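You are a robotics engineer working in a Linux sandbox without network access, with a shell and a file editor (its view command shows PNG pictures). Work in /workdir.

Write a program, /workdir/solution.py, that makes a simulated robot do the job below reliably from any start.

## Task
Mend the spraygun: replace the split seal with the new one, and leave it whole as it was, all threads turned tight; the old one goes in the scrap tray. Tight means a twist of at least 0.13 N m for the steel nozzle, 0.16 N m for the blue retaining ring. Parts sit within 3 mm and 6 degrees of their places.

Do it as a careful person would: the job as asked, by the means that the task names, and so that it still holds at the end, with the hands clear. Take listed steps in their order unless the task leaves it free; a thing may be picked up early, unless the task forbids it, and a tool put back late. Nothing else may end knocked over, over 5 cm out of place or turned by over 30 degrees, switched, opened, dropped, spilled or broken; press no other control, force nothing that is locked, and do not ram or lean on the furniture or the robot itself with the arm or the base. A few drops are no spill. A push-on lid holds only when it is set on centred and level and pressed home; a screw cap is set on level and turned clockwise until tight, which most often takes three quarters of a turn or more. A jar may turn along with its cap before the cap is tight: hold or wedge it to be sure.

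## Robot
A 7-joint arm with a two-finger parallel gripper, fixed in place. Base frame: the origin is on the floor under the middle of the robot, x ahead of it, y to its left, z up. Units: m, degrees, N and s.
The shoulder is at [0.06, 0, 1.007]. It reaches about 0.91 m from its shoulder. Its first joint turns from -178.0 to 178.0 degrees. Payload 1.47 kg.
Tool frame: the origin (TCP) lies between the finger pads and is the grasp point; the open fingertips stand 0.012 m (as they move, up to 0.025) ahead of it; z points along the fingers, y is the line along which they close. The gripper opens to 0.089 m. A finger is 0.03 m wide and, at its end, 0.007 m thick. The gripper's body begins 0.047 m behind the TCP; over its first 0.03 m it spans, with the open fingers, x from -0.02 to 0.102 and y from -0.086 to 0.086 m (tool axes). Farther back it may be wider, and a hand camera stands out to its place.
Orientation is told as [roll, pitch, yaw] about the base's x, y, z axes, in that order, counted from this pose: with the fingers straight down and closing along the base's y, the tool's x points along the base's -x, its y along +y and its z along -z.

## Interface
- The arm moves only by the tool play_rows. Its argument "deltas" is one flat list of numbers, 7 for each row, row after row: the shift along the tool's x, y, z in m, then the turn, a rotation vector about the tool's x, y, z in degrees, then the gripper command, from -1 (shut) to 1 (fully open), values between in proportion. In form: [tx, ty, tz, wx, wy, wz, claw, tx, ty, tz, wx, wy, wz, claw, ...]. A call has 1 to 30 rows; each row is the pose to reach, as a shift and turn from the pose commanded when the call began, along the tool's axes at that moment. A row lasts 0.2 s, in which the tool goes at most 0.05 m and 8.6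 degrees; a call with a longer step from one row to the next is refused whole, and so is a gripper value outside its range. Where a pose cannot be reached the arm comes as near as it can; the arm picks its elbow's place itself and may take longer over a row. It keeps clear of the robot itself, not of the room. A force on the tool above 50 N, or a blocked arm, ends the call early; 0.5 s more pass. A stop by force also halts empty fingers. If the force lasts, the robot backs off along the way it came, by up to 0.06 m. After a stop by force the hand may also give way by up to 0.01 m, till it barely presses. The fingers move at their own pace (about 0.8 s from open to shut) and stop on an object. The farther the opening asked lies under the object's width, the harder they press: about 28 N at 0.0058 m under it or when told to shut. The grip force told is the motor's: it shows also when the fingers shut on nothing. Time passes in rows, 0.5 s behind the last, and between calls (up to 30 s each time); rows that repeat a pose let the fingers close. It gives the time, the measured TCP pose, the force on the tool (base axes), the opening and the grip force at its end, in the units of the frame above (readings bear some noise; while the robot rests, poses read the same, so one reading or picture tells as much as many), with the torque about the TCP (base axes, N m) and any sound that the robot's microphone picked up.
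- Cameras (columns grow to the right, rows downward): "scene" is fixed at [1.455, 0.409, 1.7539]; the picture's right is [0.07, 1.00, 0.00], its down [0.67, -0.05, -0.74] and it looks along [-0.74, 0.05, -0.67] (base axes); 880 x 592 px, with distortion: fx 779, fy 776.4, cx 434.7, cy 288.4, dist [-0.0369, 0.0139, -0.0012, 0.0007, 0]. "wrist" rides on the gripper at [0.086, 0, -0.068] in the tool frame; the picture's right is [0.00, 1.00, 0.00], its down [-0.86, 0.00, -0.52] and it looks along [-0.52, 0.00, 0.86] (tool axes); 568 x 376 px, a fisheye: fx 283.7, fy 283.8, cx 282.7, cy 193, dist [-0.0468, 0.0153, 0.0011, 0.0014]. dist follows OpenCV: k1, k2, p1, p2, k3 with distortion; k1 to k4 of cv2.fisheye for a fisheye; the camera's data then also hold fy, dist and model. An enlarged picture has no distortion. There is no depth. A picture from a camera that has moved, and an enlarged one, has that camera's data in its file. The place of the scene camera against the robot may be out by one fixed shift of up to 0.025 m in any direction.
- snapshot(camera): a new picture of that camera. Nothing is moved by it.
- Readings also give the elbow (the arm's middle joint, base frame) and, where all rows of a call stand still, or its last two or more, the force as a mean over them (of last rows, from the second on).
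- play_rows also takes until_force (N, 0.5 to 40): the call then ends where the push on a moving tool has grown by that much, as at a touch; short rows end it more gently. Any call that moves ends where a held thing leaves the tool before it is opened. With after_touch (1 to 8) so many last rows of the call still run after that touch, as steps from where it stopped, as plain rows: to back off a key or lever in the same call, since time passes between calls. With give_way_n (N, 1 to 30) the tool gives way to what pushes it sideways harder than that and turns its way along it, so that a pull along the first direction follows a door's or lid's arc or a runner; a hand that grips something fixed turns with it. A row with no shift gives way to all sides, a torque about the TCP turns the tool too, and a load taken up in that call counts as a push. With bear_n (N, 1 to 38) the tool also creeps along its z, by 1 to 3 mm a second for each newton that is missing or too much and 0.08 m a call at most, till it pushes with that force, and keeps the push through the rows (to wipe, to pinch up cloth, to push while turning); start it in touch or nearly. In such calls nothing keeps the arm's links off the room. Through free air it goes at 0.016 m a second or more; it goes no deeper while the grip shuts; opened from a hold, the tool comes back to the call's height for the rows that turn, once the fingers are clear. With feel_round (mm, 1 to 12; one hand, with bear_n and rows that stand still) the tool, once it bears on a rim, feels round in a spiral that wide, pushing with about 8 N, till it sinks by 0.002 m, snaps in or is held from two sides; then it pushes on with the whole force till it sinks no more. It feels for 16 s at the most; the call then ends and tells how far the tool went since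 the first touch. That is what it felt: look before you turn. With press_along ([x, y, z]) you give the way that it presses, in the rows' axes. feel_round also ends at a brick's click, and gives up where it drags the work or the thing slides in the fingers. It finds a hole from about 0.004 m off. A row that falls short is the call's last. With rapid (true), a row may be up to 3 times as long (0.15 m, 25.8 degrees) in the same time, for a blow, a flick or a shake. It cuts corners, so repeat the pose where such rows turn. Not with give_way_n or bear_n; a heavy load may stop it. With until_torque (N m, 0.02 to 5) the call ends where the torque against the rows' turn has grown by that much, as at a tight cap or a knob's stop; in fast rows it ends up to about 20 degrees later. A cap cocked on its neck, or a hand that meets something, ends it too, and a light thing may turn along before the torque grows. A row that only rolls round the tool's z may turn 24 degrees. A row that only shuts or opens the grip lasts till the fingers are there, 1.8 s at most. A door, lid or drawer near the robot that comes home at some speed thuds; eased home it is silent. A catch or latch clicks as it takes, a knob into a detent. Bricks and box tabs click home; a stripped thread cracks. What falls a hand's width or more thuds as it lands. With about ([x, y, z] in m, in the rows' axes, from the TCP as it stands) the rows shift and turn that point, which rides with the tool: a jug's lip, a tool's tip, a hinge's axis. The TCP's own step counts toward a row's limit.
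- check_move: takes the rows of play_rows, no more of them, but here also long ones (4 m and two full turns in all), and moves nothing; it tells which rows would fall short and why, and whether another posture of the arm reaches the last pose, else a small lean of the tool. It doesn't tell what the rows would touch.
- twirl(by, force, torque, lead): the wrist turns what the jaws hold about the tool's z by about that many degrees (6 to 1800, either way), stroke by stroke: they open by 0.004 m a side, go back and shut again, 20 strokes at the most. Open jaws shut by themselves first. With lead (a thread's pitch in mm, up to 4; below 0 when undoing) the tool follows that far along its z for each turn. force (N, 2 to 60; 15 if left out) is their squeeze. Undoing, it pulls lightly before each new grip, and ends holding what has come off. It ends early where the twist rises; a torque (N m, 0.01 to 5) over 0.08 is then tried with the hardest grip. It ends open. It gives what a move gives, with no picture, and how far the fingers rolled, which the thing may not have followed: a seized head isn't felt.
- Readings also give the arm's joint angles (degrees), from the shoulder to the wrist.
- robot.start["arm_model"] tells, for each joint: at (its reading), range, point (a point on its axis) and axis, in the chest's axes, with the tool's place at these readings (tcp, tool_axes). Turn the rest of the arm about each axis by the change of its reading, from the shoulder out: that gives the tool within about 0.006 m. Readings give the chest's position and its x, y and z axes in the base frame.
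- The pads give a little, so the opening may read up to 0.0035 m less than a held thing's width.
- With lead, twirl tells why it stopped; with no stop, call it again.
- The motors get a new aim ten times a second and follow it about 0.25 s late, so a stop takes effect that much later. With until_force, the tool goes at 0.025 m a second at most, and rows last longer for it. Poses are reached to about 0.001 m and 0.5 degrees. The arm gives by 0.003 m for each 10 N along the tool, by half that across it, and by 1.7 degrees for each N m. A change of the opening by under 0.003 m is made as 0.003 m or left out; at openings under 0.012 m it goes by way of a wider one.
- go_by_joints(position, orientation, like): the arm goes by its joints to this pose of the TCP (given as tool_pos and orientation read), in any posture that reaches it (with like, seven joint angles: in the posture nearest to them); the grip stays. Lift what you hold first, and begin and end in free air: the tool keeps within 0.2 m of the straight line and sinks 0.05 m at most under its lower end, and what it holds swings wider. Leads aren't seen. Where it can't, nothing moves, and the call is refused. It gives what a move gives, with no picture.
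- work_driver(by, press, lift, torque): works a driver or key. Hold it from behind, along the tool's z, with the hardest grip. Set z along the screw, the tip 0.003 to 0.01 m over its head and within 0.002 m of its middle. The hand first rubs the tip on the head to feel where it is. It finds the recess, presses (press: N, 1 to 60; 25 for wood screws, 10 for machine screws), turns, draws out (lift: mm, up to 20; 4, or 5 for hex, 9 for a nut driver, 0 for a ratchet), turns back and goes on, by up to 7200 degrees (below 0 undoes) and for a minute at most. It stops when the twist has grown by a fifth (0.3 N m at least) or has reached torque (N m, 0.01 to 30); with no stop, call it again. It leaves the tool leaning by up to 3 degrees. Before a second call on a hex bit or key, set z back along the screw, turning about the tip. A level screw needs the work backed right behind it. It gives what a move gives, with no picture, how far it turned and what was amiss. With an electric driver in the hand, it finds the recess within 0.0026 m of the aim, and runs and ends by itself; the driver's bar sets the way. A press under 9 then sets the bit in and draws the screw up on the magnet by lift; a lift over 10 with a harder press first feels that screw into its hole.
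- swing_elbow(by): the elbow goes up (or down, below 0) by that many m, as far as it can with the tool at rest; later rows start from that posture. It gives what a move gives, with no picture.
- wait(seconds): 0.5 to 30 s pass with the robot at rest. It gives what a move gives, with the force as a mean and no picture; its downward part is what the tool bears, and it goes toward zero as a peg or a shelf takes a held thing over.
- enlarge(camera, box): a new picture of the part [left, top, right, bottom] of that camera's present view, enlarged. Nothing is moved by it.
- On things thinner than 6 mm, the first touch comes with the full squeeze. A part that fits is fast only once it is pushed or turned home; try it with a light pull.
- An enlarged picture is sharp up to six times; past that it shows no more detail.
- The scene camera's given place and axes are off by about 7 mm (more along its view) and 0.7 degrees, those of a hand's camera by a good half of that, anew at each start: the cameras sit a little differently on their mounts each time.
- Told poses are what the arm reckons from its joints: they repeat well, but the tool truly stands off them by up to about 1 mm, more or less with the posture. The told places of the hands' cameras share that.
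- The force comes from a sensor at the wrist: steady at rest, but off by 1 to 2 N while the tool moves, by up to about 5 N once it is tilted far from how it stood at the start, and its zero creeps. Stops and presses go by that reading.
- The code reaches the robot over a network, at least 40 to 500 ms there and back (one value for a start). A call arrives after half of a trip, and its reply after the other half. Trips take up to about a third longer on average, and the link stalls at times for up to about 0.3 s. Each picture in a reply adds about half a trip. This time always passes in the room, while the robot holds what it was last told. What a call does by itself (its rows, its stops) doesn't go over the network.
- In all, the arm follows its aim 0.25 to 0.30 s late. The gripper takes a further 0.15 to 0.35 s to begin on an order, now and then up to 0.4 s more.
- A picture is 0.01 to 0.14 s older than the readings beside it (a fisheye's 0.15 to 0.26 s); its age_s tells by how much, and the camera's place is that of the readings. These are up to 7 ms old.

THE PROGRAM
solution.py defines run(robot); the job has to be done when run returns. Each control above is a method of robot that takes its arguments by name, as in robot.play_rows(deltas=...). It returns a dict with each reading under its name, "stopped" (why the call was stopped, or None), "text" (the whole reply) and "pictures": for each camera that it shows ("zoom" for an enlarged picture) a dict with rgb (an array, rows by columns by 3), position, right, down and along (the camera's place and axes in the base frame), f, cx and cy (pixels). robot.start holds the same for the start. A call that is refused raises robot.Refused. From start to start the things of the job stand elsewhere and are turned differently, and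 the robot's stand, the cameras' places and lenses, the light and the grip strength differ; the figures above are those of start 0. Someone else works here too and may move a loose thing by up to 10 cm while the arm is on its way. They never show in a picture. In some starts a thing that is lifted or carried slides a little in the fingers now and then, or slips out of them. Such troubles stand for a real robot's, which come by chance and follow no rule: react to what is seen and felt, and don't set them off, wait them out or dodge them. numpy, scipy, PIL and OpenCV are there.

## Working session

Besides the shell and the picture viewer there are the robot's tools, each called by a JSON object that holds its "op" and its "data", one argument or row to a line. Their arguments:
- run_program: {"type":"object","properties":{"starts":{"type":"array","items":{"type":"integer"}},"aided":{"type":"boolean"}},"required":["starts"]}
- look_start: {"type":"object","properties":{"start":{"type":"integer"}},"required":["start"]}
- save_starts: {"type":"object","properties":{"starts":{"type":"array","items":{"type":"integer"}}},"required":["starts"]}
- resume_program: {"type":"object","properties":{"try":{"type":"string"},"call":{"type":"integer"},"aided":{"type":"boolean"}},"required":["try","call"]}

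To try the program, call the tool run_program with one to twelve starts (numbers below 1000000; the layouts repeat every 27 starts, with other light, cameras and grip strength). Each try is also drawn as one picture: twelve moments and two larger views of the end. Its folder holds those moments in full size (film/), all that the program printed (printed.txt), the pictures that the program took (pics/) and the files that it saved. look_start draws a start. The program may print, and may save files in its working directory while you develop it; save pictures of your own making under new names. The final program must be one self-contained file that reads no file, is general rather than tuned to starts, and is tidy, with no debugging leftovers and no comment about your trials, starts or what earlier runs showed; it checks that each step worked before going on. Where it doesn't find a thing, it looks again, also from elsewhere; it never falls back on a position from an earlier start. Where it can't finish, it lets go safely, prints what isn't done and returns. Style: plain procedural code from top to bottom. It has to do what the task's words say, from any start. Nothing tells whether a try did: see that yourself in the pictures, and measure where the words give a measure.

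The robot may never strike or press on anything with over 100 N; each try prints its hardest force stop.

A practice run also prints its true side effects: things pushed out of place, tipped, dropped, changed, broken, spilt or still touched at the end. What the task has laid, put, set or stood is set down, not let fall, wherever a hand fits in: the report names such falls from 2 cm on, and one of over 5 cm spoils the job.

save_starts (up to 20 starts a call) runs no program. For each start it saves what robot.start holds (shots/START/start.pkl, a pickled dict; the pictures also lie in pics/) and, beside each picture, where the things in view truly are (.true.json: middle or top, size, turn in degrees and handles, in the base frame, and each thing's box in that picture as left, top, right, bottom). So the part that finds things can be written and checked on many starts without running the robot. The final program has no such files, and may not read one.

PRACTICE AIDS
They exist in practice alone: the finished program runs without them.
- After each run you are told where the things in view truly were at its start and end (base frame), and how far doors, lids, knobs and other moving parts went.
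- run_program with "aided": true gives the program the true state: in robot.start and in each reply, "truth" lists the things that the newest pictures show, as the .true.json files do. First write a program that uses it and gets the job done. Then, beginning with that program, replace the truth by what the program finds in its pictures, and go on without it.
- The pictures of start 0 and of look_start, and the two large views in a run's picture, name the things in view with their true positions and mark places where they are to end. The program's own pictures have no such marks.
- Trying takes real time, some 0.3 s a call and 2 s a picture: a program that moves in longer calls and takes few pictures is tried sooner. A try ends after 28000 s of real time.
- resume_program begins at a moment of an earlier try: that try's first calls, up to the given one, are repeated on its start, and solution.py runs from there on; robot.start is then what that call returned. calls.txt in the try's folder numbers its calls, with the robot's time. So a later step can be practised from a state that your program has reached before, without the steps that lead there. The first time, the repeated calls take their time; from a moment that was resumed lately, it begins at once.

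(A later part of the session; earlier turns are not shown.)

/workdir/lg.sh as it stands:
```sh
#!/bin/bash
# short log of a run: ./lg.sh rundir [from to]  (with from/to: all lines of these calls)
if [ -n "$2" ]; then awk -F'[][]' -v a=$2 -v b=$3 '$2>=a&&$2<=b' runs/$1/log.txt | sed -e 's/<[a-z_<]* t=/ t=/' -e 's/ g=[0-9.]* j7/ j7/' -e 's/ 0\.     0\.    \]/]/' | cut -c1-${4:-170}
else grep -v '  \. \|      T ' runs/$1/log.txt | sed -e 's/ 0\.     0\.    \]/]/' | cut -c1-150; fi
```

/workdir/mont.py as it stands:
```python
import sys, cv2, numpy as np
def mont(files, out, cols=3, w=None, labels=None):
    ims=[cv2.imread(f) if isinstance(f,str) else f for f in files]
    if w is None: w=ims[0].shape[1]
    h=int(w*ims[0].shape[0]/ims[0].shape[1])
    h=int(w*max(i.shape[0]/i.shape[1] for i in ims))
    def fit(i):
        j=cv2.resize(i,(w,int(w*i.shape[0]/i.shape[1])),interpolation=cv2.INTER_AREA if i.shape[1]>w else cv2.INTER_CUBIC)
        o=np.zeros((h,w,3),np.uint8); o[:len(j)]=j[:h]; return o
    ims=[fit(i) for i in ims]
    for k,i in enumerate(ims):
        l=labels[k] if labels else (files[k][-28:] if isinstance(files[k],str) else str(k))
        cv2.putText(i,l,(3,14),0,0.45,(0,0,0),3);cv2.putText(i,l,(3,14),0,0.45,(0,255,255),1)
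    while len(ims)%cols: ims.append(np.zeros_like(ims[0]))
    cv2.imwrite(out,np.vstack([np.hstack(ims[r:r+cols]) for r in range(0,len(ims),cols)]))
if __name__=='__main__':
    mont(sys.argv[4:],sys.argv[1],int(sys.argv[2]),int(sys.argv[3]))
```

```bash
cd /workdir; cat src/p7_survey.py src/z_dbg.py
```

```text
# ---------------------------------------------------------------- finding the gun and what lies round it

def find_gun(job):
    """Looks down from high up, first where the scene camera shows a likely nose, then all round."""
    hints = [azimuth(place) for place in nose_candidates(make_view(job.robot.start['pictures']['scene']))]
    for direction in hints + [30, 75, -15, -60, 120, -105]:
        outward = turn_about_up(direction)[:, 0]
        job.neutral = direction - 180
        take_reading(job, job.robot.go_by_joints(
            position=(SHOULDER + 0.45 * outward + 0.17 * UP).tolist(), orientation=[0, 0, float(wrapped(job.neutral))],
            like=[float(direction), 0, 0, 90, 0, 90, 0]))
        travel(job, SHOULDER + 0.54 * outward + 0.17 * UP, tool_axes(job.neutral, 25))
        for place in nose_candidates(look(job)):
            view = look_closely(job, place + 0.03 * UP, 0.07)
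            pose, quality = locate_alone(view, NOSE, upright(place), 0.02)
            dbg_fit(job, 'nose', view, NOSE, pose, quality, place)  # DBG
            if quality > 0.5 and nose_scores(view, pose[None, :3])[0] > 0.35:
                job.gun = pose[:3]
                job.neutral += wrapped(azimuth(job.gun) - direction)
                return
    raise Trouble('the spraygun was not found')


def measure_gun(job):
    """Measures the gun's place and the wrist camera's mount from several sides, and keeps wide pictures from there."""
    travel(job, within_reach(job.gun + 0.22 * UP), tool_axes(job.neutral))
    wide, close = [], []
    for height, twist in ((0.14, -135), (0.14, -45), (0.14, 45), (0.14, 135), (0.095, 120), (0.095, 0), (0.095, -120)):
        place = within_reach(job.gun + height * UP)
        travel(job, place, tool_axes(job.yaw))
        roll_to(job, job.neutral + twist)
        if height > 0.1:
            wide.append(dict(look(job), tcp=job.aim, yaw=job.neutral + twist))
        close.append(look_closely(job, job.gun + 0.033 * UP, 0.045))
        if len(close) == 1:
            job.gun = locate_alone(close[0], NOSE, upright(job.gun), 0.02)[0][:3]
    pose, job.correction, quality = fit_mount(close, NOSE, upright(job.gun), 0.02)
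    dbg(job, 'mount', pose, job.correction, quality)  # DBG
    if quality < 0.5:
        raise Trouble('the nose of the gun could not be measured')
    job.gun = pose[:3]
    ring_top = touch_ring(job)
    pose, job.correction, quality = fit_mount(close, NOSE, upright(np.r_[job.gun[:2], ring_top - 0.033]), 0.0002)
    dbg(job, 'mount', pose, job.correction, quality)  # DBG
    job.gun = pose[:3]
    note_spin(job, [corrected(view, job.correction) for view in close], CAP, home(job, CAP))
    job.first_views = [corrected(view, job.correction) for view in wide]


def touch_ring(job):
    """The height of the ring's top, felt with the fingertips on both sides of the cap."""
    open_to(job, 0.039)
    level = job.gun[2] + 0.033 + fingertip_reach(job.reading['opening'])
    travel(job, np.r_[job.gun[:2], level + 0.02], tool_axes(job.yaw))
    for _ in range(2):
        if not feel_down(job, level - 0.02, 3.5, 0.001):
            raise Trouble('the ring is not where it was seen')
        touched = job.at[2]
        travel(job, np.r_[job.gun[:2], touched + 0.004])
    return touched - fingertip_reach(job.reading['opening'])


def home(job, part):
    """The part's pose when it sits in its place on the gun."""
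    return upright(job.gun + part['seat'] * UP)


def note_spin(job, views, part, pose):
    """Notes how a part with marks is turned; the first time, that is how it belongs on the gun."""
    if 'repeat' in part:
        name, seen = part['name'], spin_of(views, part, pose)
        known = job.spins.get(name, job.home_spins.setdefault(name, seen))
        job.spins[name] = known + wrapped(seen - known, part['repeat'])
        dbg(job, 'spin', name, job.spins[name], job.home_spins[name])  # DBG


def map_bench(job):
    """Maps where the bench is, where it is bare, and where things stand that the job has no name for."""
    views, ticks = job.first_views, (np.arange(MAP_CELLS) - MAP_CELLS // 2) * CELL
    job.cells = (job.gun + lattice(ticks, ticks, [-RING_OVER_BENCH])).reshape(MAP_CELLS, MAP_CELLS, 3)
    from_gun = np.linalg.norm((job.cells - job.gun)[..., :2], axis=-1)
    for view in views:
        view['bench'] = np.nanmedian(tints(view, job.cells[(from_gun > 0.07) & (from_gun < 0.15)]), 0)
    job.wood = np.median([view['bench'] for view in views], 0)
    wood = np.array([wood_likeness(against_bench(view, job.cells)) for view in views])
    labels, _ = ndimage.label(ndimage.binary_opening(np.nansum(wood, 0) > 0.4 * np.isfinite(wood).sum(0), iterations=2))
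    job.bare = labels == 1 + np.bincount(labels[from_gun < 0.15], minlength=2)[1:].argmax()
    hull = cv2.convexHull(np.argwhere(job.bare)[:, ::-1].astype(np.int32))
    job.bench = cv2.fillConvexPoly(np.zeros(labels.shape, np.uint8), hull, 1) > 0
    job.heading = gun_heading(job, views)
    job.clutter = ndimage.binary_opening(job.bench & ~job.bare, iterations=6)
    job.tray = find_tray(job, views)
    x, y = by_the_gun(job, job.cells)
    named = ((x > -0.16) & (x < 0.06) & (np.abs(y) < 0.06)) | (beyond_tray(job, job.cells) < 0.01)
    job.clutter = ndimage.binary_opening(job.clutter & ~named, iterations=8)
    job.bare = job.bench & ~job.clutter
    dbg_map(job)  # DBG


def fit_on_bench(job, part, place, any_pose=True):
    """Looks closely at this place, and gives the view, the part's likeliest pose there and how well that fits."""
    view, ground = look_closely(job, place + part['face'][1] / 2 * UP, part['drums'][0][0] + 0.022), ground_at(job, place)
    others = [(other, job.places[other['name']]) for other in PARTS if other is not part and other['name'] in job.places]
    blocks = [(foot + other['face'][1] / 2 * UP, np.eye(3), np.array([0.42 * other['width']] * 2 + [other['face'][1] / 2]))
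              for other, foot in others if np.linalg.norm(foot - place) < 0.06]
    shifts = grid_shifts(np.eye(3)[:2], (0.009, 0.009), (0.0007, 0.0007))
    pose, quality = best_fit(view, part, [upright(ground)], shifts, 0.0005, np.diag([0.003, 0.003, 0.0004, 0, 0])[:3], blocks)
    quality *= colour_fits(view, part, pose)
    for perched in (False, True):
        if any_pose and quality < 0.85:
            fallen, better = fit_fallen(view, part, ground, perched, job.part_axes.get(part['name'], UP), blocks)
            dbg(job, 'FALLEN', round(quality, 2), round(better, 2), middle_of(part, fallen), axis_of(fallen).round(2))  # DBG
            if better > max(quality + 0.1, 0.62) and colour_fits(view, part, fallen):
                pose, quality = fallen, better
    dbg_fit(job, 'bench ' + part['name'], view, part, pose, quality, place, blocks)  # DBG
    return SimpleNamespace(view=view, pose=pose, quality=quality)


def note_place(job, part, fit, least):
    """Notes where and how the part lies if the fit is this good, and tells whether it is."""
    if fit is None or fit.quality < least:
        return False
    axis = UP if axis_of(fit.pose)[2] > 0.99 else axis_of(fit.pose)
    job.places[part['name']] = middle_of(part, fit.pose) - depth_under(part, axis) * UP
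    job.part_axes[part['name']] = axis
    if axis is UP:
        note_spin(job, [fit.view], part, fit.pose)
    return True


def measure_on_bench(job, part, place):
    """Notes where exactly and how the part lies at this place, and tells whether it is there."""
    return note_place(job, part, fit_on_bench(job, part, place), 0.45)


def likely_places(job, view, part, scores, least):
    """The cells in plain view that score best for the part."""
    cells = job.cells.reshape(-1, 3)
    return cells[peaks(cells, (scores * in_plain_view(job, view, part)).ravel(), least, 0.03)]


def look_round(job):
    """Takes a wide picture and follows up the tray and the standing parts nearby, in case they have been moved."""
    view = look(job)
    job.tray = find_tray(job, [view]) or job.tray
    for part in PARTS:
        if part['name'] in job.places and part['tint'] and job.part_axes[part['name']] is UP:
            scores = part_scores(job, view, part)
            from_part, from_hand = (np.linalg.norm((job.cells - place)[..., :2], axis=-1)
                                    for place in (job.places[part['name']], job.at))
            if scores[from_part < 0.005].max(initial=0) < 0.4:
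                for place in likely_places(job, view, part, scores * (from_part < 0.13) * (from_hand < 0.13), 0.35):
                    if note_place(job, part, fit_on_bench(job, part, place, False), 0.6):
                        break


def lookouts(job):
    """Brings the camera to one view of the bench after another: the first views, then leaning out from there."""
    for lean, higher in ((0, 0), (-22, 0.05)):
        for first in job.first_views[::1 if job.yaw < job.neutral else -1]:
            go_over(job, job.gun, first['yaw'])
            axes = tool_axes(first['yaw'], lean)
            travel(job, within_reach(first['tcp'] + higher * UP, axes[:, 2]), axes)
            yield look(job)


def sightings(job, part):
    """Close looks at one likely place after another, from where the hand is and then from all round."""
    view = look(job)
    for place in likely_places(job, view, part, part_scores(job, view, part), 0.35):
        yield fit_on_bench(job, part, place, False)
    for view in lookouts(job):
        scores = np.maximum(fallen_scores(job, view, part), 0.7 * part_scores(job, view, part))
        for place in likely_places(job, view, part, scores, 0.25):
            yield fit_on_bench(job, part, place)


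def search(job, part, doubts=()):
    """Finds a part that stands or lies somewhere on the bench; doubts are places where it was looked for in vain."""
    job.places.pop(part['name'], None)
    rise(job)
    open_to(job, FULL_OPENING)
    best, best_merit = None, 0
    for fit in sightings(job, part):
        merit = fit.quality * 0.8 ** sum(np.linalg.norm((middle_of(part, fit.pose) - place)[:2]) < 0.015 for place in doubts)
        if fit.quality > 0.62 and merit > best_merit:
            best, best_merit = fit, merit
        if best_merit > 0.78:
            break
    if not note_place(job, part, best, 0.62):
        raise Trouble(f"the {part['name']} was not found")


def search_tray(job):
    for view in lookouts(job):
        job.tray = find_tray(job, [view])
        if job.tray:
            return
    raise Trouble('the scrap tray was not found')


def fit_caught(job, part):
    """The pose and its quality if the part hangs on the nose high over its place, or askew."""
    middle = middle_of(part, home(job, part)) + 0.021 * UP
    view = look_closely(job, middle + part['face'][1] / 2 * UP, part['drums'][0][0] + 0.03)
    guesses = [tilted(part, middle, *attitude) for attitude in np.vstack([[0, 0], lattice([10, 22], range(0, 360, 45))])]
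    shifts = grid_shifts(np.eye(3), (0.0053, 0.0053, 0.022), (0.0013, 0.0013, 0.0018))
    return view, *best_fit(view, part, guesses, shifts, 0.0008, np.diag([0.002, 0.002, 0.003, 0.08, 0.08]))


def height_on_gun(job, part):
    """Looks at the gun, and gives how far the part sits above its place, or None if it is not the topmost there."""
    if np.linalg.norm((job.aim - job.gun)[:2]) > 0.015:
        go_over(job, job.gun, np.clip(job.yaw, job.neutral - 150, job.neutral + 150))
    open_to(job, FULL_OPENING)
    travel(job, job.gun + 0.09 * UP, tool_axes(job.yaw))
    seat = home(job, part)
    view = look_closely(job, seat[:3] + part['face'][1] * UP, part['drums'][0][0] + 0.016)
    shifts = grid_shifts(np.eye(3), (0.0008, 0.0008, 0.0095), (0.0007, 0.0007, 0.0007)) + 0.007 * UP
    pose, quality = best_fit(view, part, [seat], shifts, 0.0005, np.diag([0.0003, 0.0003, 0.003, 0, 0])[:3])
    if quality < 0.62:
        wider, caught, better = fit_caught(job, part)
        dbg(job, 'CAUGHT', round(quality, 2), round(better, 2), middle_of(part, caught), axis_of(caught).round(2))  # DBG
        if better > max(quality + 0.1, 0.55):
            view, pose, quality = wider, caught, better
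    dbg_fit(job, 'gun ' + part['name'], view, part, pose, quality, seat[:3])  # DBG
    if quality < 0.5 or not colour_fits(view, part, pose):
        return None
    height = middle_of(part, pose)[2] - middle_of(part, seat)[2]
    if axis_of(pose)[2] < 0.996:
        return max(height, part.get('thread', 0) + 0.0025)
    note_spin(job, [view], part, pose)
    return height


def measure_in_hand(job):
    """Looks how the held part sits between the fingers, where it may have slid, and tells whether it was seen."""
    hold, part, opening = job.hold, job.hold.part, job.reading['opening']
    across, ahead = job.axes[:, 1], unit(np.cross(job.axes[:, 1], -UP))
    expected = np.r_[job.at + job.axes @ hold.foot, np.cross(UP, job.axes @ hold.axis)[:2]]
    view = look_closely(job, expected[:3] + 0.6 * part['face'][1] * UP, part['drums'][0][0] + 0.018)
    fingers = [(job.at + job.axes @ [0, side * (opening / 2 + 0.0095), fingertip_reach(opening) - 0.04], job.axes,
                np.array([0.015, 0.01, 0.04])) for side in (-1, 1)]
    freedom = [np.r_[0.002 * ahead, 0, 0], np.r_[0.002 * UP, 0, 0], np.r_[0.0003 * across, 0, 0],
               np.r_[0, 0, 0, 0.04 * across[:2]]]
    shifts = grid_shifts([ahead, UP], (0.006, 0.006), (0.0006, 0.0006))
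    pose, quality = best_fit(view, part, [expected], shifts, 0.0004, freedom, fingers)
    if quality < 0.8:
        guesses = [tilted(part, middle_of(part, expected) - 0.008 * UP, tilt, job.yaw) for tilt in range(-54, 55, 6)]
        shifts = grid_shifts([ahead, UP], (0.015, 0.018), (0.001, 0.001))
        slid, better = best_fit(view, part, guesses, shifts, 0.0007, freedom, fingers)
        dbg(job, 'SLID', round(quality, 2), round(better, 2))  # DBG
        if better > quality + 0.05:
            pose, quality = slid, better
    dbg_fit(job, 'hand ' + part['name'], view, part, pose, quality, expected[:3], fingers)  # DBG
    dbg(job, '   shift in tool', (1000 * ((pose[:3] - job.at) @ job.axes - hold.foot)).round(1), 'lean', np.degrees((pose - expected)[3:] @ across[:2]))  # DBG
    if quality > 0.55:
        hold.foot, hold.axis = (pose[:3] - job.at) @ job.axes, axis_of(pose) @ job.axes
        hold.lean = upright_lean(hold)
    return quality > 0.55


# ---- development helpers
import sys, time, pickle
np.set_printoptions(precision=4, suppress=True, linewidth=200)
DBG = SimpleNamespace(n=0, truth={})
def dbg(job, *a):
    a = [f"{x.part['name']} lean {x.lean:.1f} off {x.offset} axis {x.axis.round(2)} w {x.widths}" if isinstance(x, SimpleNamespace) else round(float(x), 4) if isinstance(x, float) else x for x in a]
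    with open('log.txt', 'a') as f: print(f"[{getattr(job.robot, '_n', 0)}]", *a, file=f)
def dbg_reading(job, r):
    fr = sys._getframe(2); names = []
    while fr and len(names) < 4 and fr.f_code.co_name != 'run':
        if fr.f_code.co_name not in ('play', 'move'): names.append(fr.f_code.co_name)
        fr = fr.f_back
    extra = {k: r[k] for k in r if k not in ('stopped','text','clock','tool_pos','orientation','force','moment','opening','gripper_force','joint angles','elbow',"joints allow a turn about the tool's z of",'chest position','chest axes','truth','pictures','arm_model','mean force') and 'stopped' not in k}
    dbg(job, '  .', '<'.join(names), f"t={r['clock']} p={r['tool_pos']} o={r['orientation']} F={r['force']} M={r['moment'][2]} w={r['opening']} g={r['gripper_force']} j7={r['joint angles'][6]} j5={r['joint angles'][4]} e={dbg_elbow(job, r)}", (r['stopped'] or '')[:70], extra or '')
    dbg_truth(job, r)
def dbg_elbow(job, r):
    fl = job.at - HAND_LENGTH * job.axes[:, 2] - SHOULDER
    return round(float(np.cross(unit(fl * [1, 1, 0]), np.array(r['elbow']) - SHOULDER)[2]), 3)
def dbg_truth(job, r):
    for t in r.get('truth', []):
        if 'centre' in t:
            row = (t['centre'], t.get('yaw'), t.get('tilt'))
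            if DBG.truth.get(t['name']) != row and 'shorts' not in t['name']: dbg(job, '      T', t['name'], *row, t.get('foot_top_z'))
            DBG.truth[t['name']] = row
def dbg_fit(job, tag, view, shape, pose, quality, expected, blocks=()):
    like = likeness(against_bench(view, placed(pose, circle(*shape['face'], 32))), shape['tint'] or NEW_SEAL['tint']).mean() if 'bench' in view and 'face' in shape else nose_scores(view, pose[None, :3])[0]
    seen = np.nanmedian(against_bench(view, placed(pose, circle(*shape['face'], 32))), 0).round(2) if 'bench' in view and 'face' in shape else ''
    dbg(job, 'FIT', tag, pose, 'd', (1000 * (pose[:3] - expected)).round(1), 'q', round(quality, 2), 'like', round(float(like), 2), seen)
    im = view['rgb'][:, :, ::-1].copy()
    for u, v in project(view, placed(pose, outline(shape, pose, view, blocks)[0])): cv2.circle(im, (int(u * 16), int(v * 16)), 18, (0, 0, 255), -1, cv2.LINE_AA, 4)
    cv2.imwrite(f"fit_{getattr(job.robot, '_n', 0):03d}_{tag.replace(' ', '_')}.jpg", im)
def dbg_map(job):
    h = height_map(job, TALL)
    im = np.zeros(h.shape + (3,), np.uint8); im[job.bench] = (60, 110, 160); im[h > 0] = (255, 255, 255); im[job.clutter] = (0, 0, 200)
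    for n, p in job.places.items(): i, j = cell_of(job, p); cv2.putText(im, n[:3], (int(j), int(i)), 0, 0.35, (0, 255, 0))
    i, j = cell_of(job, job.gun + 0.3 * unit(SHOULDER - job.gun)); cv2.circle(im, (int(j), int(i)), 4, (255, 0, 0), -1)
    cv2.imwrite('map.png', im)
    pickle.dump({k: v for k, v in vars(job).items() if k not in ('robot', 'lens', 'reading', 'cells', 'hold', 'first_views')}, open('job.pkl', 'wb'))
```

```bash
cd /workdir; cat src/p8_steps.py
```

```text
# ---------------------------------------------------------------- handling the parts

def take_hold(job, hold):
    job.hold, hold.yaw = hold, job.yaw


def take_from_bench(job, part, failed):
    """Tries to grip the part as it was last seen and lift it, tells whether that worked, and notes a failed grasp."""
    name = part['name']
    planned, axis = job.places[name], job.part_axes[name]
    hold, yaw, opening, may_brush = plan_grasp(job, part, failed)
    go, place = creep if may_brush else travel, tool_place(hold, planned, yaw)
    free = go_over(job, place, yaw, hold.lean, go)
    open_to(job, opening)
    look_round(job)
    for height in (0.055, 0.04):
        if free and not measure_on_bench(job, part, job.places[name]):
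            del job.places[name]
            free = False
        if free and (np.linalg.norm(job.places[name] - planned) > 0.005 or job.part_axes[name] @ axis < 0.98):
            return False
        if free:
            place = tool_place(hold, job.places[name], yaw)
            free = go(job, place + height * UP, tool_axes(yaw, hold.lean))
    if free:
        raise_elbow(job)
        feel_down(job, place[2], 5, 0.004)
    if job.at[2] > place[2] + 0.003 or not close_on(job, hold):
        failed.append((yaw, hold.lean))
        open_to(job, opening)
        return False
    del job.places[name]
    take_hold(job, hold)
    if hold.offset:
        move(job, job.aim + 0.003 * UP - 0.008 * np.sign(hold.offset) * tool_axes(yaw)[:, 0], step=0.003)
    travel(job, job.aim + 0.024 * UP)
    return True


def pick_up(job, part):
    """Takes the part from the bench, wherever it is by now; one that has fallen over is stood up first."""
    failed, doubts = [], []
    for _ in range(20):
        if part['name'] not in job.places:
            search(job, part, doubts)
        place = job.places[part['name']]
        if take_from_bench(job, part, failed):
            job.hold = righting(job.hold) or job.hold
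            if -job.hold.axis[2] > 0.93:
                rise(job)
                return
            park(job)
            failed, doubts = [], []
        elif part['name'] not in job.places:
            doubts.append(place)
    raise Trouble(f"the {part['name']} could not be picked up")


def let_go(job, slack):
    """Opens the fingers by so much, and reckons how far the part has been turned in them."""
    if 'repeat' in job.hold.part:
        job.spins[job.hold.part['name']] += job.yaw - job.hold.yaw
    open_to(job, job.hold.widths[1] + slack)


def set_down(job, foot, yaw, slack):
    """Lowers the held part till it stands, lets go, and draws the fingers clear."""
    part = job.hold.part
    place = tool_place(job.hold, foot, yaw)
    travel(job, place + 0.022 * UP, tool_axes(yaw, job.hold.lean))
    raise_elbow(job)
    if not feel_down(job, place[2] - 0.02, 3.5, 0.0015):
        raise Trouble(f"the {part['name']} found nothing to stand on")
    job.part_axes[part['name']] = job.axes @ job.hold.axis
    let_go(job, slack)
    travel(job, job.aim + 0.055 * UP)
    if not measure_on_bench(job, part, foot):
        search(job, part)


def park(job):
    """Sets the held part down: nearby if it is still low, else on a place that is free when seen from over it."""
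    job.hold = with_lean(job.hold, np.clip(job.hold.lean, *LEAN_RANGE))
    foot, yaw, merit = plan_parking(job, job.hold)
    nearby = plan_low_parking(job, job.hold, merit - 0.04) if job.aim[2] < job.gun[2] else None
    if nearby:
        foot, yaw, way = nearby
        for place, axes in way:
            travel(job, place, axes)
    for _ in range(0 if nearby else 3):
        go_over(job, tool_place(job.hold, foot, yaw), yaw, job.hold.lean)
        look_round(job)
        if parking_merits(job, room_map(job), job.hold, foot[None], [yaw])[0, 0] > merit - 0.012:
            break
        foot, yaw, merit = plan_parking(job, job.hold)
    set_down(job, foot, yaw, 0.016)


def scrap(job):
    """Sets the held part down in the middle of the tray."""
    for _ in range(4):
        planned, (hold, yaw) = job.tray[0], plan_scrapping(job, job.hold)
        go_over(job, tool_place(hold, planned, yaw), yaw, hold.lean)
        job.tray = find_tray(job, [look(job)])
        if not job.tray:
            search_tray(job)
        if np.linalg.norm(job.tray[0] - planned) < 0.012:
            job.hold = hold
            set_down(job, job.tray[0] + TRAY['floor'] * UP, yaw, 0.009)
            job.scrapped = True
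            return
    raise Trouble('the scrap tray would not stay in one place')


def grip_on_gun(job, part, height):
    """Shuts the fingers, in line with the gun, on the part that sits so far above its place; tells whether it worked."""
    open_to(job, part['width'] + 0.014)
    place = tool_place(hold_for(part), home(job, part)[:3] + height * UP, job.yaw)
    travel(job, np.r_[place[:2], np.clip(job.aim[2], place[2] + 0.002, place[2] + 0.03)], tool_axes(job.yaw))
    feel_down(job, place[2], 5, 0.004)
    return job.at[2] < place[2] + 0.002 and close_on(job, hold_for(part))


def twirl(job, **options):
    """Turns what is between the fingers, and gives the reason for its stop, if it stopped."""
    reply = job.robot.twirl(**options)
    take_reading(job, reply)
    dbg(job, 'TWIRL', options, reply['stopped'], reply.get('fingers rolled'), reply.get('strokes'))  # DBG
    return reply['stopped'] or ''


def lift_off(job, part, height):
    """Lifts the gripped part off the gun, and tells whether it came freely."""
    take_hold(job, hold_for(part))
    if not move(job, job.aim + max(part['clear'] - height, 0.005) * UP, step=0.005, until_force=15):
        let_go(job, 0.014)
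        return False
    rise(job)
    return True


def take_off(job, part, height):
    """Takes the topmost part off the gun, unscrewing it if it has a thread, and tells whether it came."""
    if not grip_on_gun(job, part, height):
        return False
    on_thread = 'pitch' in part and height < part['thread'] + 0.002
    if on_thread and 'come off' not in twirl(job, by=-1800, force=60, lead=-part['pitch']):
        return False
    return lift_off(job, part, height)


def remove(job, part):
    """Moves the topmost part of the gun to the bench."""
    for attempt in range(12):
        height = height_on_gun(job, part)
        if height is None and not attempt:
            raise Trouble(f"the {part['name']} is not on the gun")
        if height is None:
            search(job, part)
            return
        try:
            if take_off(job, part, height if attempt else 0.0):
                measure_in_hand(job)
                (scrap if part is OLD_SEAL else park)(job)
                return
        except Slip:
            dbg(job, 'SLIP', part['name'])  # DBG
    raise Trouble(f"the {part['name']} could not be taken off")


def see_it_scrapped(job):
    """Unless the old seal has been set down in the tray and lies there, picks it up and does so."""
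    name = OLD_SEAL['name']
    for _ in range(12):
        if job.scrapped and name in job.places and beyond_tray(job, job.places[name]) < -0.012:
            return
        job.scrapped = False
        try:
            pick_up(job, OLD_SEAL)
            measure_in_hand(job)
            scrap(job)
        except Slip:
            dbg(job, 'SLIP', name)  # DBG
    raise Trouble('the old seal could not be put in the scrap tray')


def yaw_for_spin(job, part):
    """The tool's yaw at which the held part is turned as it was on the gun, or looks so."""
    if 'repeat' not in part:
        return np.clip(job.yaw, job.neutral - 140, job.neutral + 140)
    twist = wrapped(job.hold.yaw + job.home_spins[part['name']] - job.spins[part['name']] - job.neutral)
    return job.neutral + (twist if abs(twist) < 165 else twist - np.sign(twist) * part['repeat'])


def lower_onto_gun(job, part):
    """Feels the held part down to its seat or the start of its thread and lets go; parks it if it is badly held."""
    yaw = yaw_for_spin(job, part)
    go_over(job, job.gun, yaw, job.hold.lean)
    if not measure_in_hand(job) or abs(job.hold.lean) > 20:
        park(job)
        return
    seated = tool_place(job.hold, home(job, part)[:3], yaw)
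    travel(job, seated + (part['clear'] + 0.004) * UP, tool_axes(yaw, job.hold.lean))
    travel(job, seated + part['clear'] * UP, tool_axes(yaw, job.hold.lean))
    feel_down(job, seated[2] - 0.004, 6, 0.0015)
    rest = seated[2] + part.get('thread', 0)
    dbg(job, 'LOWERED', part['name'], 1000 * (job.at - seated), 1000 * (job.at[2] - rest))  # DBG
    if job.at[2] > rest + 0.0015:
        play(job, np.zeros((5, 6)), bear_n=9, feel_round=2)
        dbg(job, 'FELT', part['name'], 1000 * (job.at - seated), 1000 * (job.at[2] - rest), job.reading.get('the tool went since the first touch'))  # DBG
    let_go(job, 0.014)


def put_on(job, part):
    """Brings the part from the bench to the gun, and gives how far over its seat it then sits."""
    height = None
    for _ in range(12):
        set_down_well = True
        try:
            if height is None:
                pick_up(job, part)
            elif grip_on_gun(job, part, height):
                lift_off(job, part, height)
            if job.hold:
                lower_onto_gun(job, part)
        except Slip:
            dbg(job, 'SLIP', part['name'])  # DBG
            set_down_well = False
        height = None if part['name'] in job.places else height_on_gun(job, part)
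        if set_down_well and height is not None and height < part.get('thread', 0) + 0.002:
            return height
    raise Trouble(f"the {part['name']} could not be put in its place")


def line_up(job, part, limit):
    """Sees that a part with marks sits on the gun within this angle of how it did, and turns it there if not."""
    name = part['name']
    for _ in range(4):
        height = height_on_gun(job, part)
        if height is None or height > 0.002:
            break
        error = wrapped(job.home_spins[name] - job.spins[name], part['repeat'])
        if abs(error) < limit:
            return
        roll_to(job, job.neutral - error / 2)
        if grip_on_gun(job, part, 0):
            move(job, job.aim, tool_axes(job.yaw + error))
            job.spins[name] += error
    raise Trouble(f'the {name} does not sit as it did')


def run_down(job, part, height):
    """Spins the part down its thread with a light grip until it is seen to be seated."""
    for _ in range(6):
        grip_on_gun(job, part, height)
        twirl(job, by=1800, force=10, lead=part['pitch'], torque=0.07)
        height = height_on_gun(job, part)
        if height is None:
            break
        if height < 0.0012:
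            return
    raise Trouble(f"the {part['name']} would not run down its thread")


def tighten(job, part):
    """Turns the seated part on in small steps with the hardest grip, until the wrist feels it well tight."""
    best = 0
    for _ in range(4):
        roll_to(job, job.neutral + 90)
        zero = np.mean([job.robot.wait(seconds=0.5)['moment'][2] for _ in range(4)])
        if grip_on_gun(job, part, 0):
            twists = [0, 0]
            for step in [0.5, 1, 1, 2] + [3] * 30:
                play(job, np.array([[0, 0, 0, 0, 0, step]]))
                twists.append(job.reading['moment'][2] - zero)
                best = max(best, np.mean(twists[-3:]))
                if best > 1.5 * part['least_twist'] or twists[-1] > 2.5 * part['least_twist']:
                    best = max(best, np.mean(twists[-2:]))
                    break
            dbg(job, 'TWIST', part['name'], best, np.round(twists[2:], 2).tolist())  # DBG
        height = height_on_gun(job, part)
        if best > 1.25 * part['least_twist']:
            break
    if best < part['least_twist'] or height is None or height > 0.002:
        raise Trouble(f"the {part['name']} did not come tight (twist {best:.2f} N m)")


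def check_tray(job):
    """Looks that the old seal still lies in the tray, and puts it back there if not."""
    hold, yaw = plan_scrapping(job, hold_for(OLD_SEAL))
    go_over(job, tool_place(hold, job.tray[0], yaw), yaw, hold.lean)
    look_round(job)
    if not measure_on_bench(job, OLD_SEAL, job.places[OLD_SEAL['name']]):
        search_tray(job)
        search(job, OLD_SEAL)
    see_it_scrapped(job)


# ---------------------------------------------------------------- the job

def begin(robot):
    """What is known before the first move."""
    job = SimpleNamespace(robot=robot, aim=np.zeros(3), aim_axes=np.eye(3), neutral=0.0, claw=1.0, hold=None,
                          correction=np.zeros(6), gun=None, wood=None, tray=None, scrapped=False,
                          places={}, part_axes={}, spins={}, home_spins={})
    take_reading(job, robot.start)
    lens = make_view(robot.start['pictures']['wrist'])
    job.lens = dict(lens, told_axes=job.axes.T @ lens['told_axes'], told_place=(lens['told_place'] - job.at) @ job.axes)
    return job


def draw_back(job):
    """Sets down whatever is still held, opens the hand and takes it up out of the way."""
    try:
        if job.hold:
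            park(job)
    except (Trouble, Slip, job.robot.Refused):
        if job.hold and feel_down(job, job.cells[0, 0, 2], 3.5, 0.003):
            let_go(job, 0.009)
    if job.gun is not None and not job.hold:
        if job.claw < 0 and job.reading['gripper_force'] > 5:
            open_to(job, job.reading['opening'] + 0.009)
        move(job, within_reach(np.r_[job.aim[:2], max(job.aim[2], travel_height(job, None))], job.aim_axes[:, 2]))
        move(job, within_reach(job.gun + 0.22 * UP), tool_axes(job.yaw))


def run(robot):
    job = begin(robot)
    coming_off, going_on = (RING, CAP, NOZZLE, BAFFLE, OLD_SEAL), (NEW_SEAL, BAFFLE, NOZZLE, CAP, RING)
    to_do = ([f"take off the {part['name']}" for part in coming_off] + [f"fit the {part['name']}" for part in going_on]
             + ['check the air cap and the scrap tray'])
    try:
        find_gun(job)
        measure_gun(job)
        map_bench(job)
        dbg(job, 'gun', job.gun, job.heading, job.home_spins, job.tray)  # DBG
        search(job, NEW_SEAL)
        if not job.tray:
            search_tray(job)
        for part in coming_off:
            remove(job, part)
            if part is OLD_SEAL:
                see_it_scrapped(job)
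            to_do.pop(0)
        dbg_map(job)  # DBG
        for part in going_on:
            height = put_on(job, part)
            if 'repeat' in part or part is RING:
                line_up(job, CAP_IN_RING if part is RING else part, 2.5)
            if 'pitch' in part:
                run_down(job, part, height)
                tighten(job, part)
            to_do.pop(0)
        line_up(job, CAP_IN_RING, 4.5)
        check_tray(job)
        print('The spraygun has its new seal and is whole and tight again; the old seal is in the scrap tray.')
    except (Trouble, robot.Refused) as trouble:
        print(f"Stopped: {trouble}. Not done: {', '.join(to_do)}.")
    draw_back(job)
```

```bash
cd /workdir; cat ev2.sh; ./ev2.sh 021_start42 1 235 60
```

```text
#!/bin/bash
# planning events only: ./ev2.sh run from to [maxlines] [pattern of truth name]
awk -F'[][]' -v a=$2 -v b=$3 '$2>=a&&$2<=b' runs/$1/log.txt | grep "grasp\|parking\|SLIP\|FIT \|close_on\|feel_down\| T .*${5:-zzz}\|stopped in\|leant" | sed -e 's/<[a-z_<>]* t=[0-9.]*//' -e 's/ g=[0-9.]* j7.* e=[-0-9.]*//' -e 's/ 0\. *0\. *\]/]/' -e 's/stopped in row/stop/' -e 's/ M=[-0-9.]*//' -e 's/np.float64//g' -e 's/  */ /g' -e 's/ like.*//' -e 's/: the force on the tool changed.*//' -e "s/{'hardest.*//" -e 's/ d \[[^]]*\]//' | awk '{k=$2" "$3} k==p && $3=="close_on" {next} {p=k; print}' | cut -c1-140 | head -${4:-60}
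[5] FIT nose [ 0.5814 -0.0399 0.8695 ] q 0.84
[34] . feel_down p=[0.5803, -0.0388, 0.9245] o=[0.1, -0.2, 55.8] F=[0.3, 0.2, 0.5] w=0.0389 stop 24
[36] . feel_down p=[0.5796, -0.0396, 0.9247] o=[0.1, -0.2, 55.8] F=[-0.1, 0.6, 1.0] w=0.0389 stop 7
[41] FIT bench new seal [0.5564 0.0794 0.7401] q 1.0
[44] FIT gun retaining ring [ 0.5802 -0.039 0.8673 ] q 0.79
[47] . feel_down p=[0.5798, -0.0391, 0.8966] o=[0.1, 0.2, 55.8] F=[0.2, -0.1, 0.1] w=0.0623 
[48] . close_on p=[0.5801, -0.0392, 0.897] o=[0.1, 0.2, 55.8] F=[0.4, 0.2, 0.3] w=0.0487 
[53] FIT gun retaining ring [ 0.5802 -0.0392 0.871 ] q 0.81
[56] . feel_down p=[0.5799, -0.039, 0.8997] o=[0.0, 0.0, -23.9] F=[0.2, -0.1, 0.0] w=0.0629 
[57] . close_on p=[0.5799, -0.0393, 0.9002] o=[-0.1, 0.0, -23.9] F=[0.2, -0.3, 0.1] w=0.0487 
[62] FIT hand retaining ring [ 0.58 -0.0389 0.9616 0.0038 -0.0002] q 0.98
[62] parking retaining ring lean -0.6 off 0.0 axis [-0.01 0. -1. ] w (0.049, 0.049) [0.47 0.0309 0.7405] -34.3738 0.1514
[67] . feel_down p=[0.469, 0.0305, 0.7697] o=[-0.1, -0.7, -34.6] F=[0.0, 0.0, 0.4] w=0.0484 stop 17
[70] FIT bench retaining ring [0.4699 0.0302 0.7403] q 0.93
[76] FIT gun air cap [ 0.5797 -0.0389 0.894 ] q 0.98
[79] . feel_down p=[0.5801, -0.0394, 0.926] o=[-0.1, 0.0, -34.5] F=[0.1, 0.0, 0.6] w=0.0461 
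[80] . close_on p=[0.5801, -0.0393, 0.9258] o=[0.0, 0.0, -34.5] F=[-0.1, -0.1, 0.5] w=0.0319 
[84] FIT hand air cap [ 0.5798 -0.0389 0.9438 0.0005 0.0039] q 0.92
[84] parking air cap lean -0.2 off 0.0 axis [-0. 0. -1.] w (0.032, 0.032) [ 0.46 -0.0891 0.7405] -54.3738 0.1512
[89] . feel_down p=[0.4602, -0.0894, 0.7727] o=[0.0, -0.1, -54.6] F=[0.1, 0.0, 0.9] w=0.0319 stop 17
[92] FIT bench air cap [ 0.46 -0.0889 0.7412 ] q 0.96
[98] FIT gun nozzle [ 0.5804 -0.0394 0.8933 ] q 0.97
[101] . feel_down p=[0.5798, -0.039, 0.9204] o=[0.1, -0.1, -54.7] F=[-0.2, 0.4, 0.5] w=0.0365 
[102] . close_on p=[0.5796, -0.0391, 0.9207] o=[0.0, -0.1, -54.7] F=[-0.9, 0.1, 0.8] w=0.0229 
[107] FIT gun nozzle [ 0.5805 -0.0394 0.8954 ] q 0.97
[110] . feel_down p=[0.5797, -0.039, 0.9224] o=[-0.1, -0.1, -24.4] F=[-0.2, 0.1, 0.6] w=0.0368 
[111] . close_on p=[0.5796, -0.0392, 0.9225] o=[-0.2, -0.1, -24.4] F=[-0.9, -0.7, 0.8] w=0.022 
[116] FIT hand nozzle [ 0.5808 -0.039 0.948 0.0027 0.0059] q 0.98
[116] parking nozzle lean -0.7 off 0.0 axis [-0.01 0. -1. ] w (0.023, 0.023) [0.68 0.0409 0.7405] -54.3738 0.1512
[121] . feel_down p=[0.6797, 0.0413, 0.7681] o=[-0.1, -0.6, -54.3] F=[0.0, -0.3, 0.7] w=0.022 stop 18
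[124] FIT bench nozzle [0.6799 0.0409 0.7404] q 0.91
[130] FIT gun baffle [ 0.5802 -0.039 0.8838 ] q 0.91
[133] . feel_down p=[0.5804, -0.0392, 0.9095] o=[-0.1, 0.0, -54.5] F=[-0.3, -0.1, 0.1] w=0.0481 
[134] . close_on p=[0.5805, -0.0392, 0.9098] o=[0.0, 0.0, -54.5] F=[0.0, -0.4, 0.2] w=0.0336 
[138] FIT hand baffle [ 0.5796 -0.0389 0.95 -0.0003 0.0019] q 0.97
[138] parking baffle lean -0.1 off 0.0 axis [-0. -0. -1.] w (0.034, 0.034) [ 0.48 -0.1791 0.7405] -54.3738 0.1482
[142] . feel_down p=[0.4806, -0.1787, 0.7669] o=[0.3, -0.2, -54.5] F=[0.0, 0.0, 0.9] w=0.0336 stop 17
[145] FIT bench baffle [ 0.481 -0.1788 0.7407 ] q 1.0
[151] FIT gun old seal [ 0.5808 -0.0388 0.8762 ] q 0.89
[154] . feel_down p=[0.5799, -0.0394, 0.9019] o=[0.0, 0.0, -54.4] F=[-0.3, 0.1, -0.2] w=0.0441 
[155] . close_on p=[0.5799, -0.0394, 0.9021] o=[0.0, 0.0, -54.3] F=[-0.4, -0.1, -0.3] w=0.0296 
[159] FIT hand old seal [ 0.5803 -0.0394 0.949 0.0007 0.0005] q 0.98
[164] . feel_down p=[0.6212, -0.1939, 0.7712] o=[0.0, 0.0, -71.8] F=[-0.4, -0.3, 0.5] w=0.0296 stop 18
[167] FIT bench old seal [ 0.6213 -0.1938 0.7448 ] q 1.0
[167] grasp -0.0036 new seal lean 16.0 off 0.011 axis [ 0.28 0. -0.96] w (0.03, 0.03) -206.8738 0.046 True
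[174] FIT bench new seal [0.5559 0.0799 0.7405] q 0.83
[177] FIT bench new seal [0.5548 0.0797 0.7407] q 0.64
[179] . feel_down p=[0.5385, 0.088, 0.7701] o=[-0.3, 15.8, 153.1] F=[-0.1, -0.5, 0.0] w=0.0455 
[180] . close_on p=[0.5395, 0.0882, 0.7718] o=[-0.2, 15.8, 153.1] F=[-0.3, 0.2, 3.4] w=0.0 
[182] grasp -0.0061 new seal lean -16.0 off -0.011 axis [-0.28 0. -0.96] w (0.03, 0.03) -34.3738 0.039 True
[189] FIT bench new seal [0.5511 0.0654 0.7407] q 0.99
[190] FIT bench new seal [0.5511 0.0655 0.7408] q 1.0
[190] grasp -0.0044 new seal lean -16.0 off -0.011 axis [-0.28 0. -0.96] w (0.03, 0.03) -34.3738 0.039 True
[194] FIT bench new seal [0.5512 0.0653 0.7408] q 1.0
[197] FIT bench new seal [0.5517 0.0649 0.741 ] q 1.0
[199] . feel_down p=[0.5374, 0.0754, 0.7706] o=[0.2, -15.8, -34.3] F=[-0.3, -0.2, 0.7] w=0.0389 
[200] . close_on p=[0.5373, 0.0754, 0.7715] o=[0.2, -15.9, -34.6] F=[-0.3, 0.0, 2.8] w=0.0 
[202] grasp -0.0157 new seal lean 45.0 off 0.011 axis [ 0.71 0. -0.71] w (0.03, 0.03) -221.8738 0.046 True
[210] FIT bench new seal [0.552 0.0576 0.7408] q 1.0
[210] grasp -0.0194 new seal lean 45.0 off 0.008 axis [ 0.71 0. -0.71] w (0.03, 0.03) -169.3738 0.046 True
```

```bash
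cd /workdir; ls runs | grep start42; ./ev2.sh 018_start42 160 200 20; ls runs/021_start42/ | head -80; cat runs/021_start42/printed.txt | tail -5
```

```text
018_start42
021_start42
[160] FIT gun old seal [ 0.5807 -0.0388 0.8758 ] q 0.88
[163] . feel_down p=[0.5803, -0.0397, 0.9012] o=[0.0, -0.2, -54.6] F=[-0.3, -0.5, 0.1] w=0.0435 g=0.1 j7=-127.5 
[164] . close_on p=[0.5804, -0.0397, 0.9016] o=[0.0, -0.2, -54.6] F=[0.0, -0.3, 0.5] w=0.0296 g=27.5 j7=-127.5 
[168] FIT hand old seal [ 0.58 -0.0386 0.9493 -0.0035 -0.0025] q 1.0
[174] . feel_down p=[0.6213, -0.1969, 0.7708] o=[-0.2, 0.1, -71.9] F=[-0.8, -0.4, 0.6] w=0.0296 g=27.9 j7=-125.4 stop 16
[177] FIT bench old seal [ 0.6204 -0.1953 0.7448 ] q 1.0
[177] grasp -0.009 new seal lean 8.0 off 0 foot [-0.0005 0. 0.0282] -184.3725 0.046
[184] FIT bench new seal [0.5549 0.0799 0.7405] q 0.75
[186] FIT bench new seal [0.5547 0.0796 0.7401] q 0.55
[188] . feel_down p=[0.5515, 0.0808, 0.7686] o=[0.2, 8.2, 175.7] F=[-0.7, -0.2, 0.0] w=0.0455 g=0.0 j7=22.7 
[189] . close_on p=[0.5513, 0.0808, 0.7687] o=[0.1, 8.1, 175.7] F=[-0.2, -0.4, 0.8] w=0.0296 g=28.0 j7=22.5 
[194] FIT hand new seal [ 0.5873 -0.039 0.9491 0.0053 0.0249] q 0.52
[198] . feel_down p=[0.572, -0.0378, 0.9292] o=[0.2, 9.6, 175.9] F=[-0.5, -0.4, 0.6] w=0.0293 g=27.9 j7=0.2 stop 6
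[199] . lower_onto_gun p=[0.5764, -0.0395, 0.9034] o=[-0.2, 9.2, 175.4] F=[-0.5, -0.2, 1.3] w=0.0293 g=28.5 j7=0.3 stop 5: it sank and bears
calls.txt
film
film.png
fit_005_nose.jpg
fit_041_bench_new_seal.jpg
fit_044_gun_retaining_ring.jpg
fit_053_gun_retaining_ring.jpg
fit_062_hand_retaining_ring.jpg
fit_070_bench_retaining_ring.jpg
fit_076_gun_air_cap.jpg
fit_084_hand_air_cap.jpg
fit_092_bench_air_cap.jpg
fit_098_gun_nozzle.jpg
fit_107_gun_nozzle.jpg
fit_116_hand_nozzle.jpg
fit_124_bench_nozzle.jpg
fit_130_gun_baffle.jpg
fit_138_hand_baffle.jpg
fit_145_bench_baffle.jpg
fit_151_gun_old_seal.jpg
fit_159_hand_old_seal.jpg
fit_167_bench_old_seal.jpg
fit_174_bench_new_seal.jpg
fit_177_bench_new_seal.jpg
fit_189_bench_new_seal.jpg
fit_190_bench_new_seal.jpg
fit_194_bench_new_seal.jpg
fit_197_bench_new_seal.jpg
fit_210_bench_new_seal.jpg
fit_216_bench_new_seal.jpg
fit_219_bench_new_seal.jpg
fit_231_bench_nozzle.jpg
fit_232_bench_nozzle.jpg
fit_233_bench_new_seal.jpg
fit_236_bench_new_seal.jpg
fit_246_bench_new_seal.jpg
fit_247_bench_new_seal.jpg
fit_248_bench_new_seal.jpg
fit_249_bench_new_seal.jpg
fit_255_bench_new_seal.jpg
fit_256_bench_new_seal.jpg
fit_257_bench_new_seal.jpg
fit_258_bench_new_seal.jpg
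job.pkl
log.txt
map.png
pics
printed.txt
solution.py
Stopped: the wrist was held up. Not done: fit the new seal, fit the baffle, fit the nozzle, fit the air cap, fit the retaining ring, check the air cap and the scrap tray.
```

View /workdir/runs/021_start42/map.png

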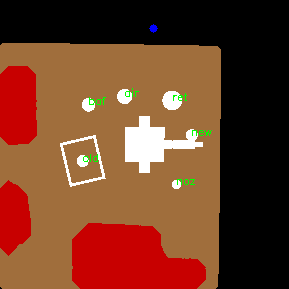

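```bash
cd /workdir; R=runs/021_start42; python3 mont.py v/a.png 3 400 $R/fit_041_bench_new_seal.jpg $R/fit_174_bench_new_seal.jpg $R/fit_177_bench_new_seal.jpg $R/fit_189_bench_new_seal.jpg $R/fit_197_bench_new_seal.jpg $R/fit_219_bench_new_seal.jpg; ./lg.sh 021_start42 168 183 230; grep -h "gun \[" $R/log.txt
```

```text
[168]   . travel t=472.9 p=[0.6204, -0.1928, 0.9756] o=[0.0, 0.0, -71.7] F=[0.1, -0.3, 0.1] M=0.0 w=0.0389 j7=-125.8 j5=-2.3 e=-0.007  
[169]   . travel t=475.2 p=[0.5807, -0.0391, 0.9752] o=[0.0, 0.0, -71.7] F=[-0.5, -0.2, 0.1] M=0.0 w=0.0389 j7=-111.1 j5=-2.0 e=-0.008  
[170]   . roll_to t=477.6 p=[0.5807, -0.0393, 0.9753] o=[0.1, 0.0, 152.7] F=[-0.1, -0.5, -0.2] M=0.01 w=0.0389 j7=23.1 j5=-0.3 e=-0.0  
[171]   . creep t=484.0 p=[0.5399, 0.0876, 0.9752] o=[0.3, 16.1, 153.2] F=[-0.3, -0.2, 0.2] M=0.01 w=0.0389 j7=48.7 j5=-13.2 e=0.004  
[172]   . open_to t=485.5 p=[0.54, 0.0875, 0.9753] o=[0.3, 16.1, 153.2] F=[-0.5, -0.2, 0.0] M=0.01 w=0.0455 j7=48.6 j5=-13.2 e=0.004  
[174] FALLEN 0.83 0.84 [0.5558 0.08   0.7443] [ 0.02 -0.04  1.  ]
[174] FALLEN 0.83 0.92 [0.5553 0.08   0.7438] [ 0.15 -0.02  0.99]
[174] FIT bench new seal [0.5559 0.0799 0.7405] d [-0.5  0.5  0.5] q 0.83 like 0.89 [-0.61 -0.15  0.14]
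[175]   . creep t=498.6 p=[0.5401, 0.0883, 0.8295] o=[-0.1, 16.3, 153.2] F=[-0.6, -0.2, 0.4] M=0.01 w=0.0455 j7=61.8 j5=-26.8 e=-0.013  
[176]   . creep t=499.8 p=[0.5404, 0.0879, 0.8247] o=[-0.3, 15.8, 153.1] F=[-0.3, -0.3, 0.1] M=0.01 w=0.0455 j7=61.4 j5=-26.3 e=-0.013  
[177] FALLEN 0.64 0.7 [0.5698 0.0654 0.7554] [-0.01 -1.   -0.03]
[177] FALLEN 0.64 0.66 [0.5549 0.0797 0.745 ] [-0.02 -0.01  1.  ]
[177] FIT bench new seal [0.5548 0.0797 0.7407] d [-1.1 -0.2  0.2] q 0.64 like 0.69 [-0.66 -0.17  0.12]
[178]   . creep t=507.5 p=[0.5385, 0.0884, 0.81] o=[-0.3, 15.8, 153.1] F=[-0.5, -0.3, 0.0] M=0.02 w=0.0455 j7=63.6 j5=-28.7 e=-0.015  
[179]   . feel_down t=510.6 p=[0.5385, 0.088, 0.7701] o=[-0.3, 15.8, 153.1] F=[-0.1, -0.5, 0.0] M=0.02 w=0.0455 j7=69.7 j5=-35.2 e=-0.018  
[180]   . close_on t=512.4 p=[0.5395, 0.0882, 0.7718] o=[-0.2, 15.8, 153.1] F=[-0.3, 0.2, 3.4] M=0.02 w=0.0 j7=69.4 j5=-34.9 e=-0.018  
[180]       T new seal [0.557, 0.079, 0.744] -13.0 0 [0.74, 0.748]
[181]   . close_on t=513.6 p=[0.5395, 0.0882, 0.7718] o=[-0.2, 15.8, 153.1] F=[-0.1, 0.4, 3.2] M=0.01 w=0.0 j7=69.4 j5=-34.9 e=-0.018  
[182]   . open_to t=515.7 p=[0.5386, 0.0881, 0.77] o=[0.0, 15.8, 153.3] F=[-0.4, -0.4, 0.2] M=0.02 w=0.0461 j7=69.9 j5=-35.5 e=-0.017  
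[182]       T new seal [0.552, 0.064, 0.744] -15.0 0 [0.74, 0.748]
[182] grasp -0.0061 new seal lean -16.0 off -0.011 axis [-0.28  0.   -0.96] w (0.03, 0.03) -34.3738 0.039 True
[183]   . travel t=520.8 p=[0.5385, 0.0879, 0.9751] o=[0.0, 15.9, 153.3] F=[-0.3, 0.0, -0.1] M=-0.01 w=0.0461 j7=48.2 j5=-12.7 e=0.003  
[37] gun [ 0.58   -0.0391  0.8675] 270.0 {'air cap': np.float64(89.0)} (array([ 0.6189, -0.192 ,  0.7405]), 102.9946174621582)
```

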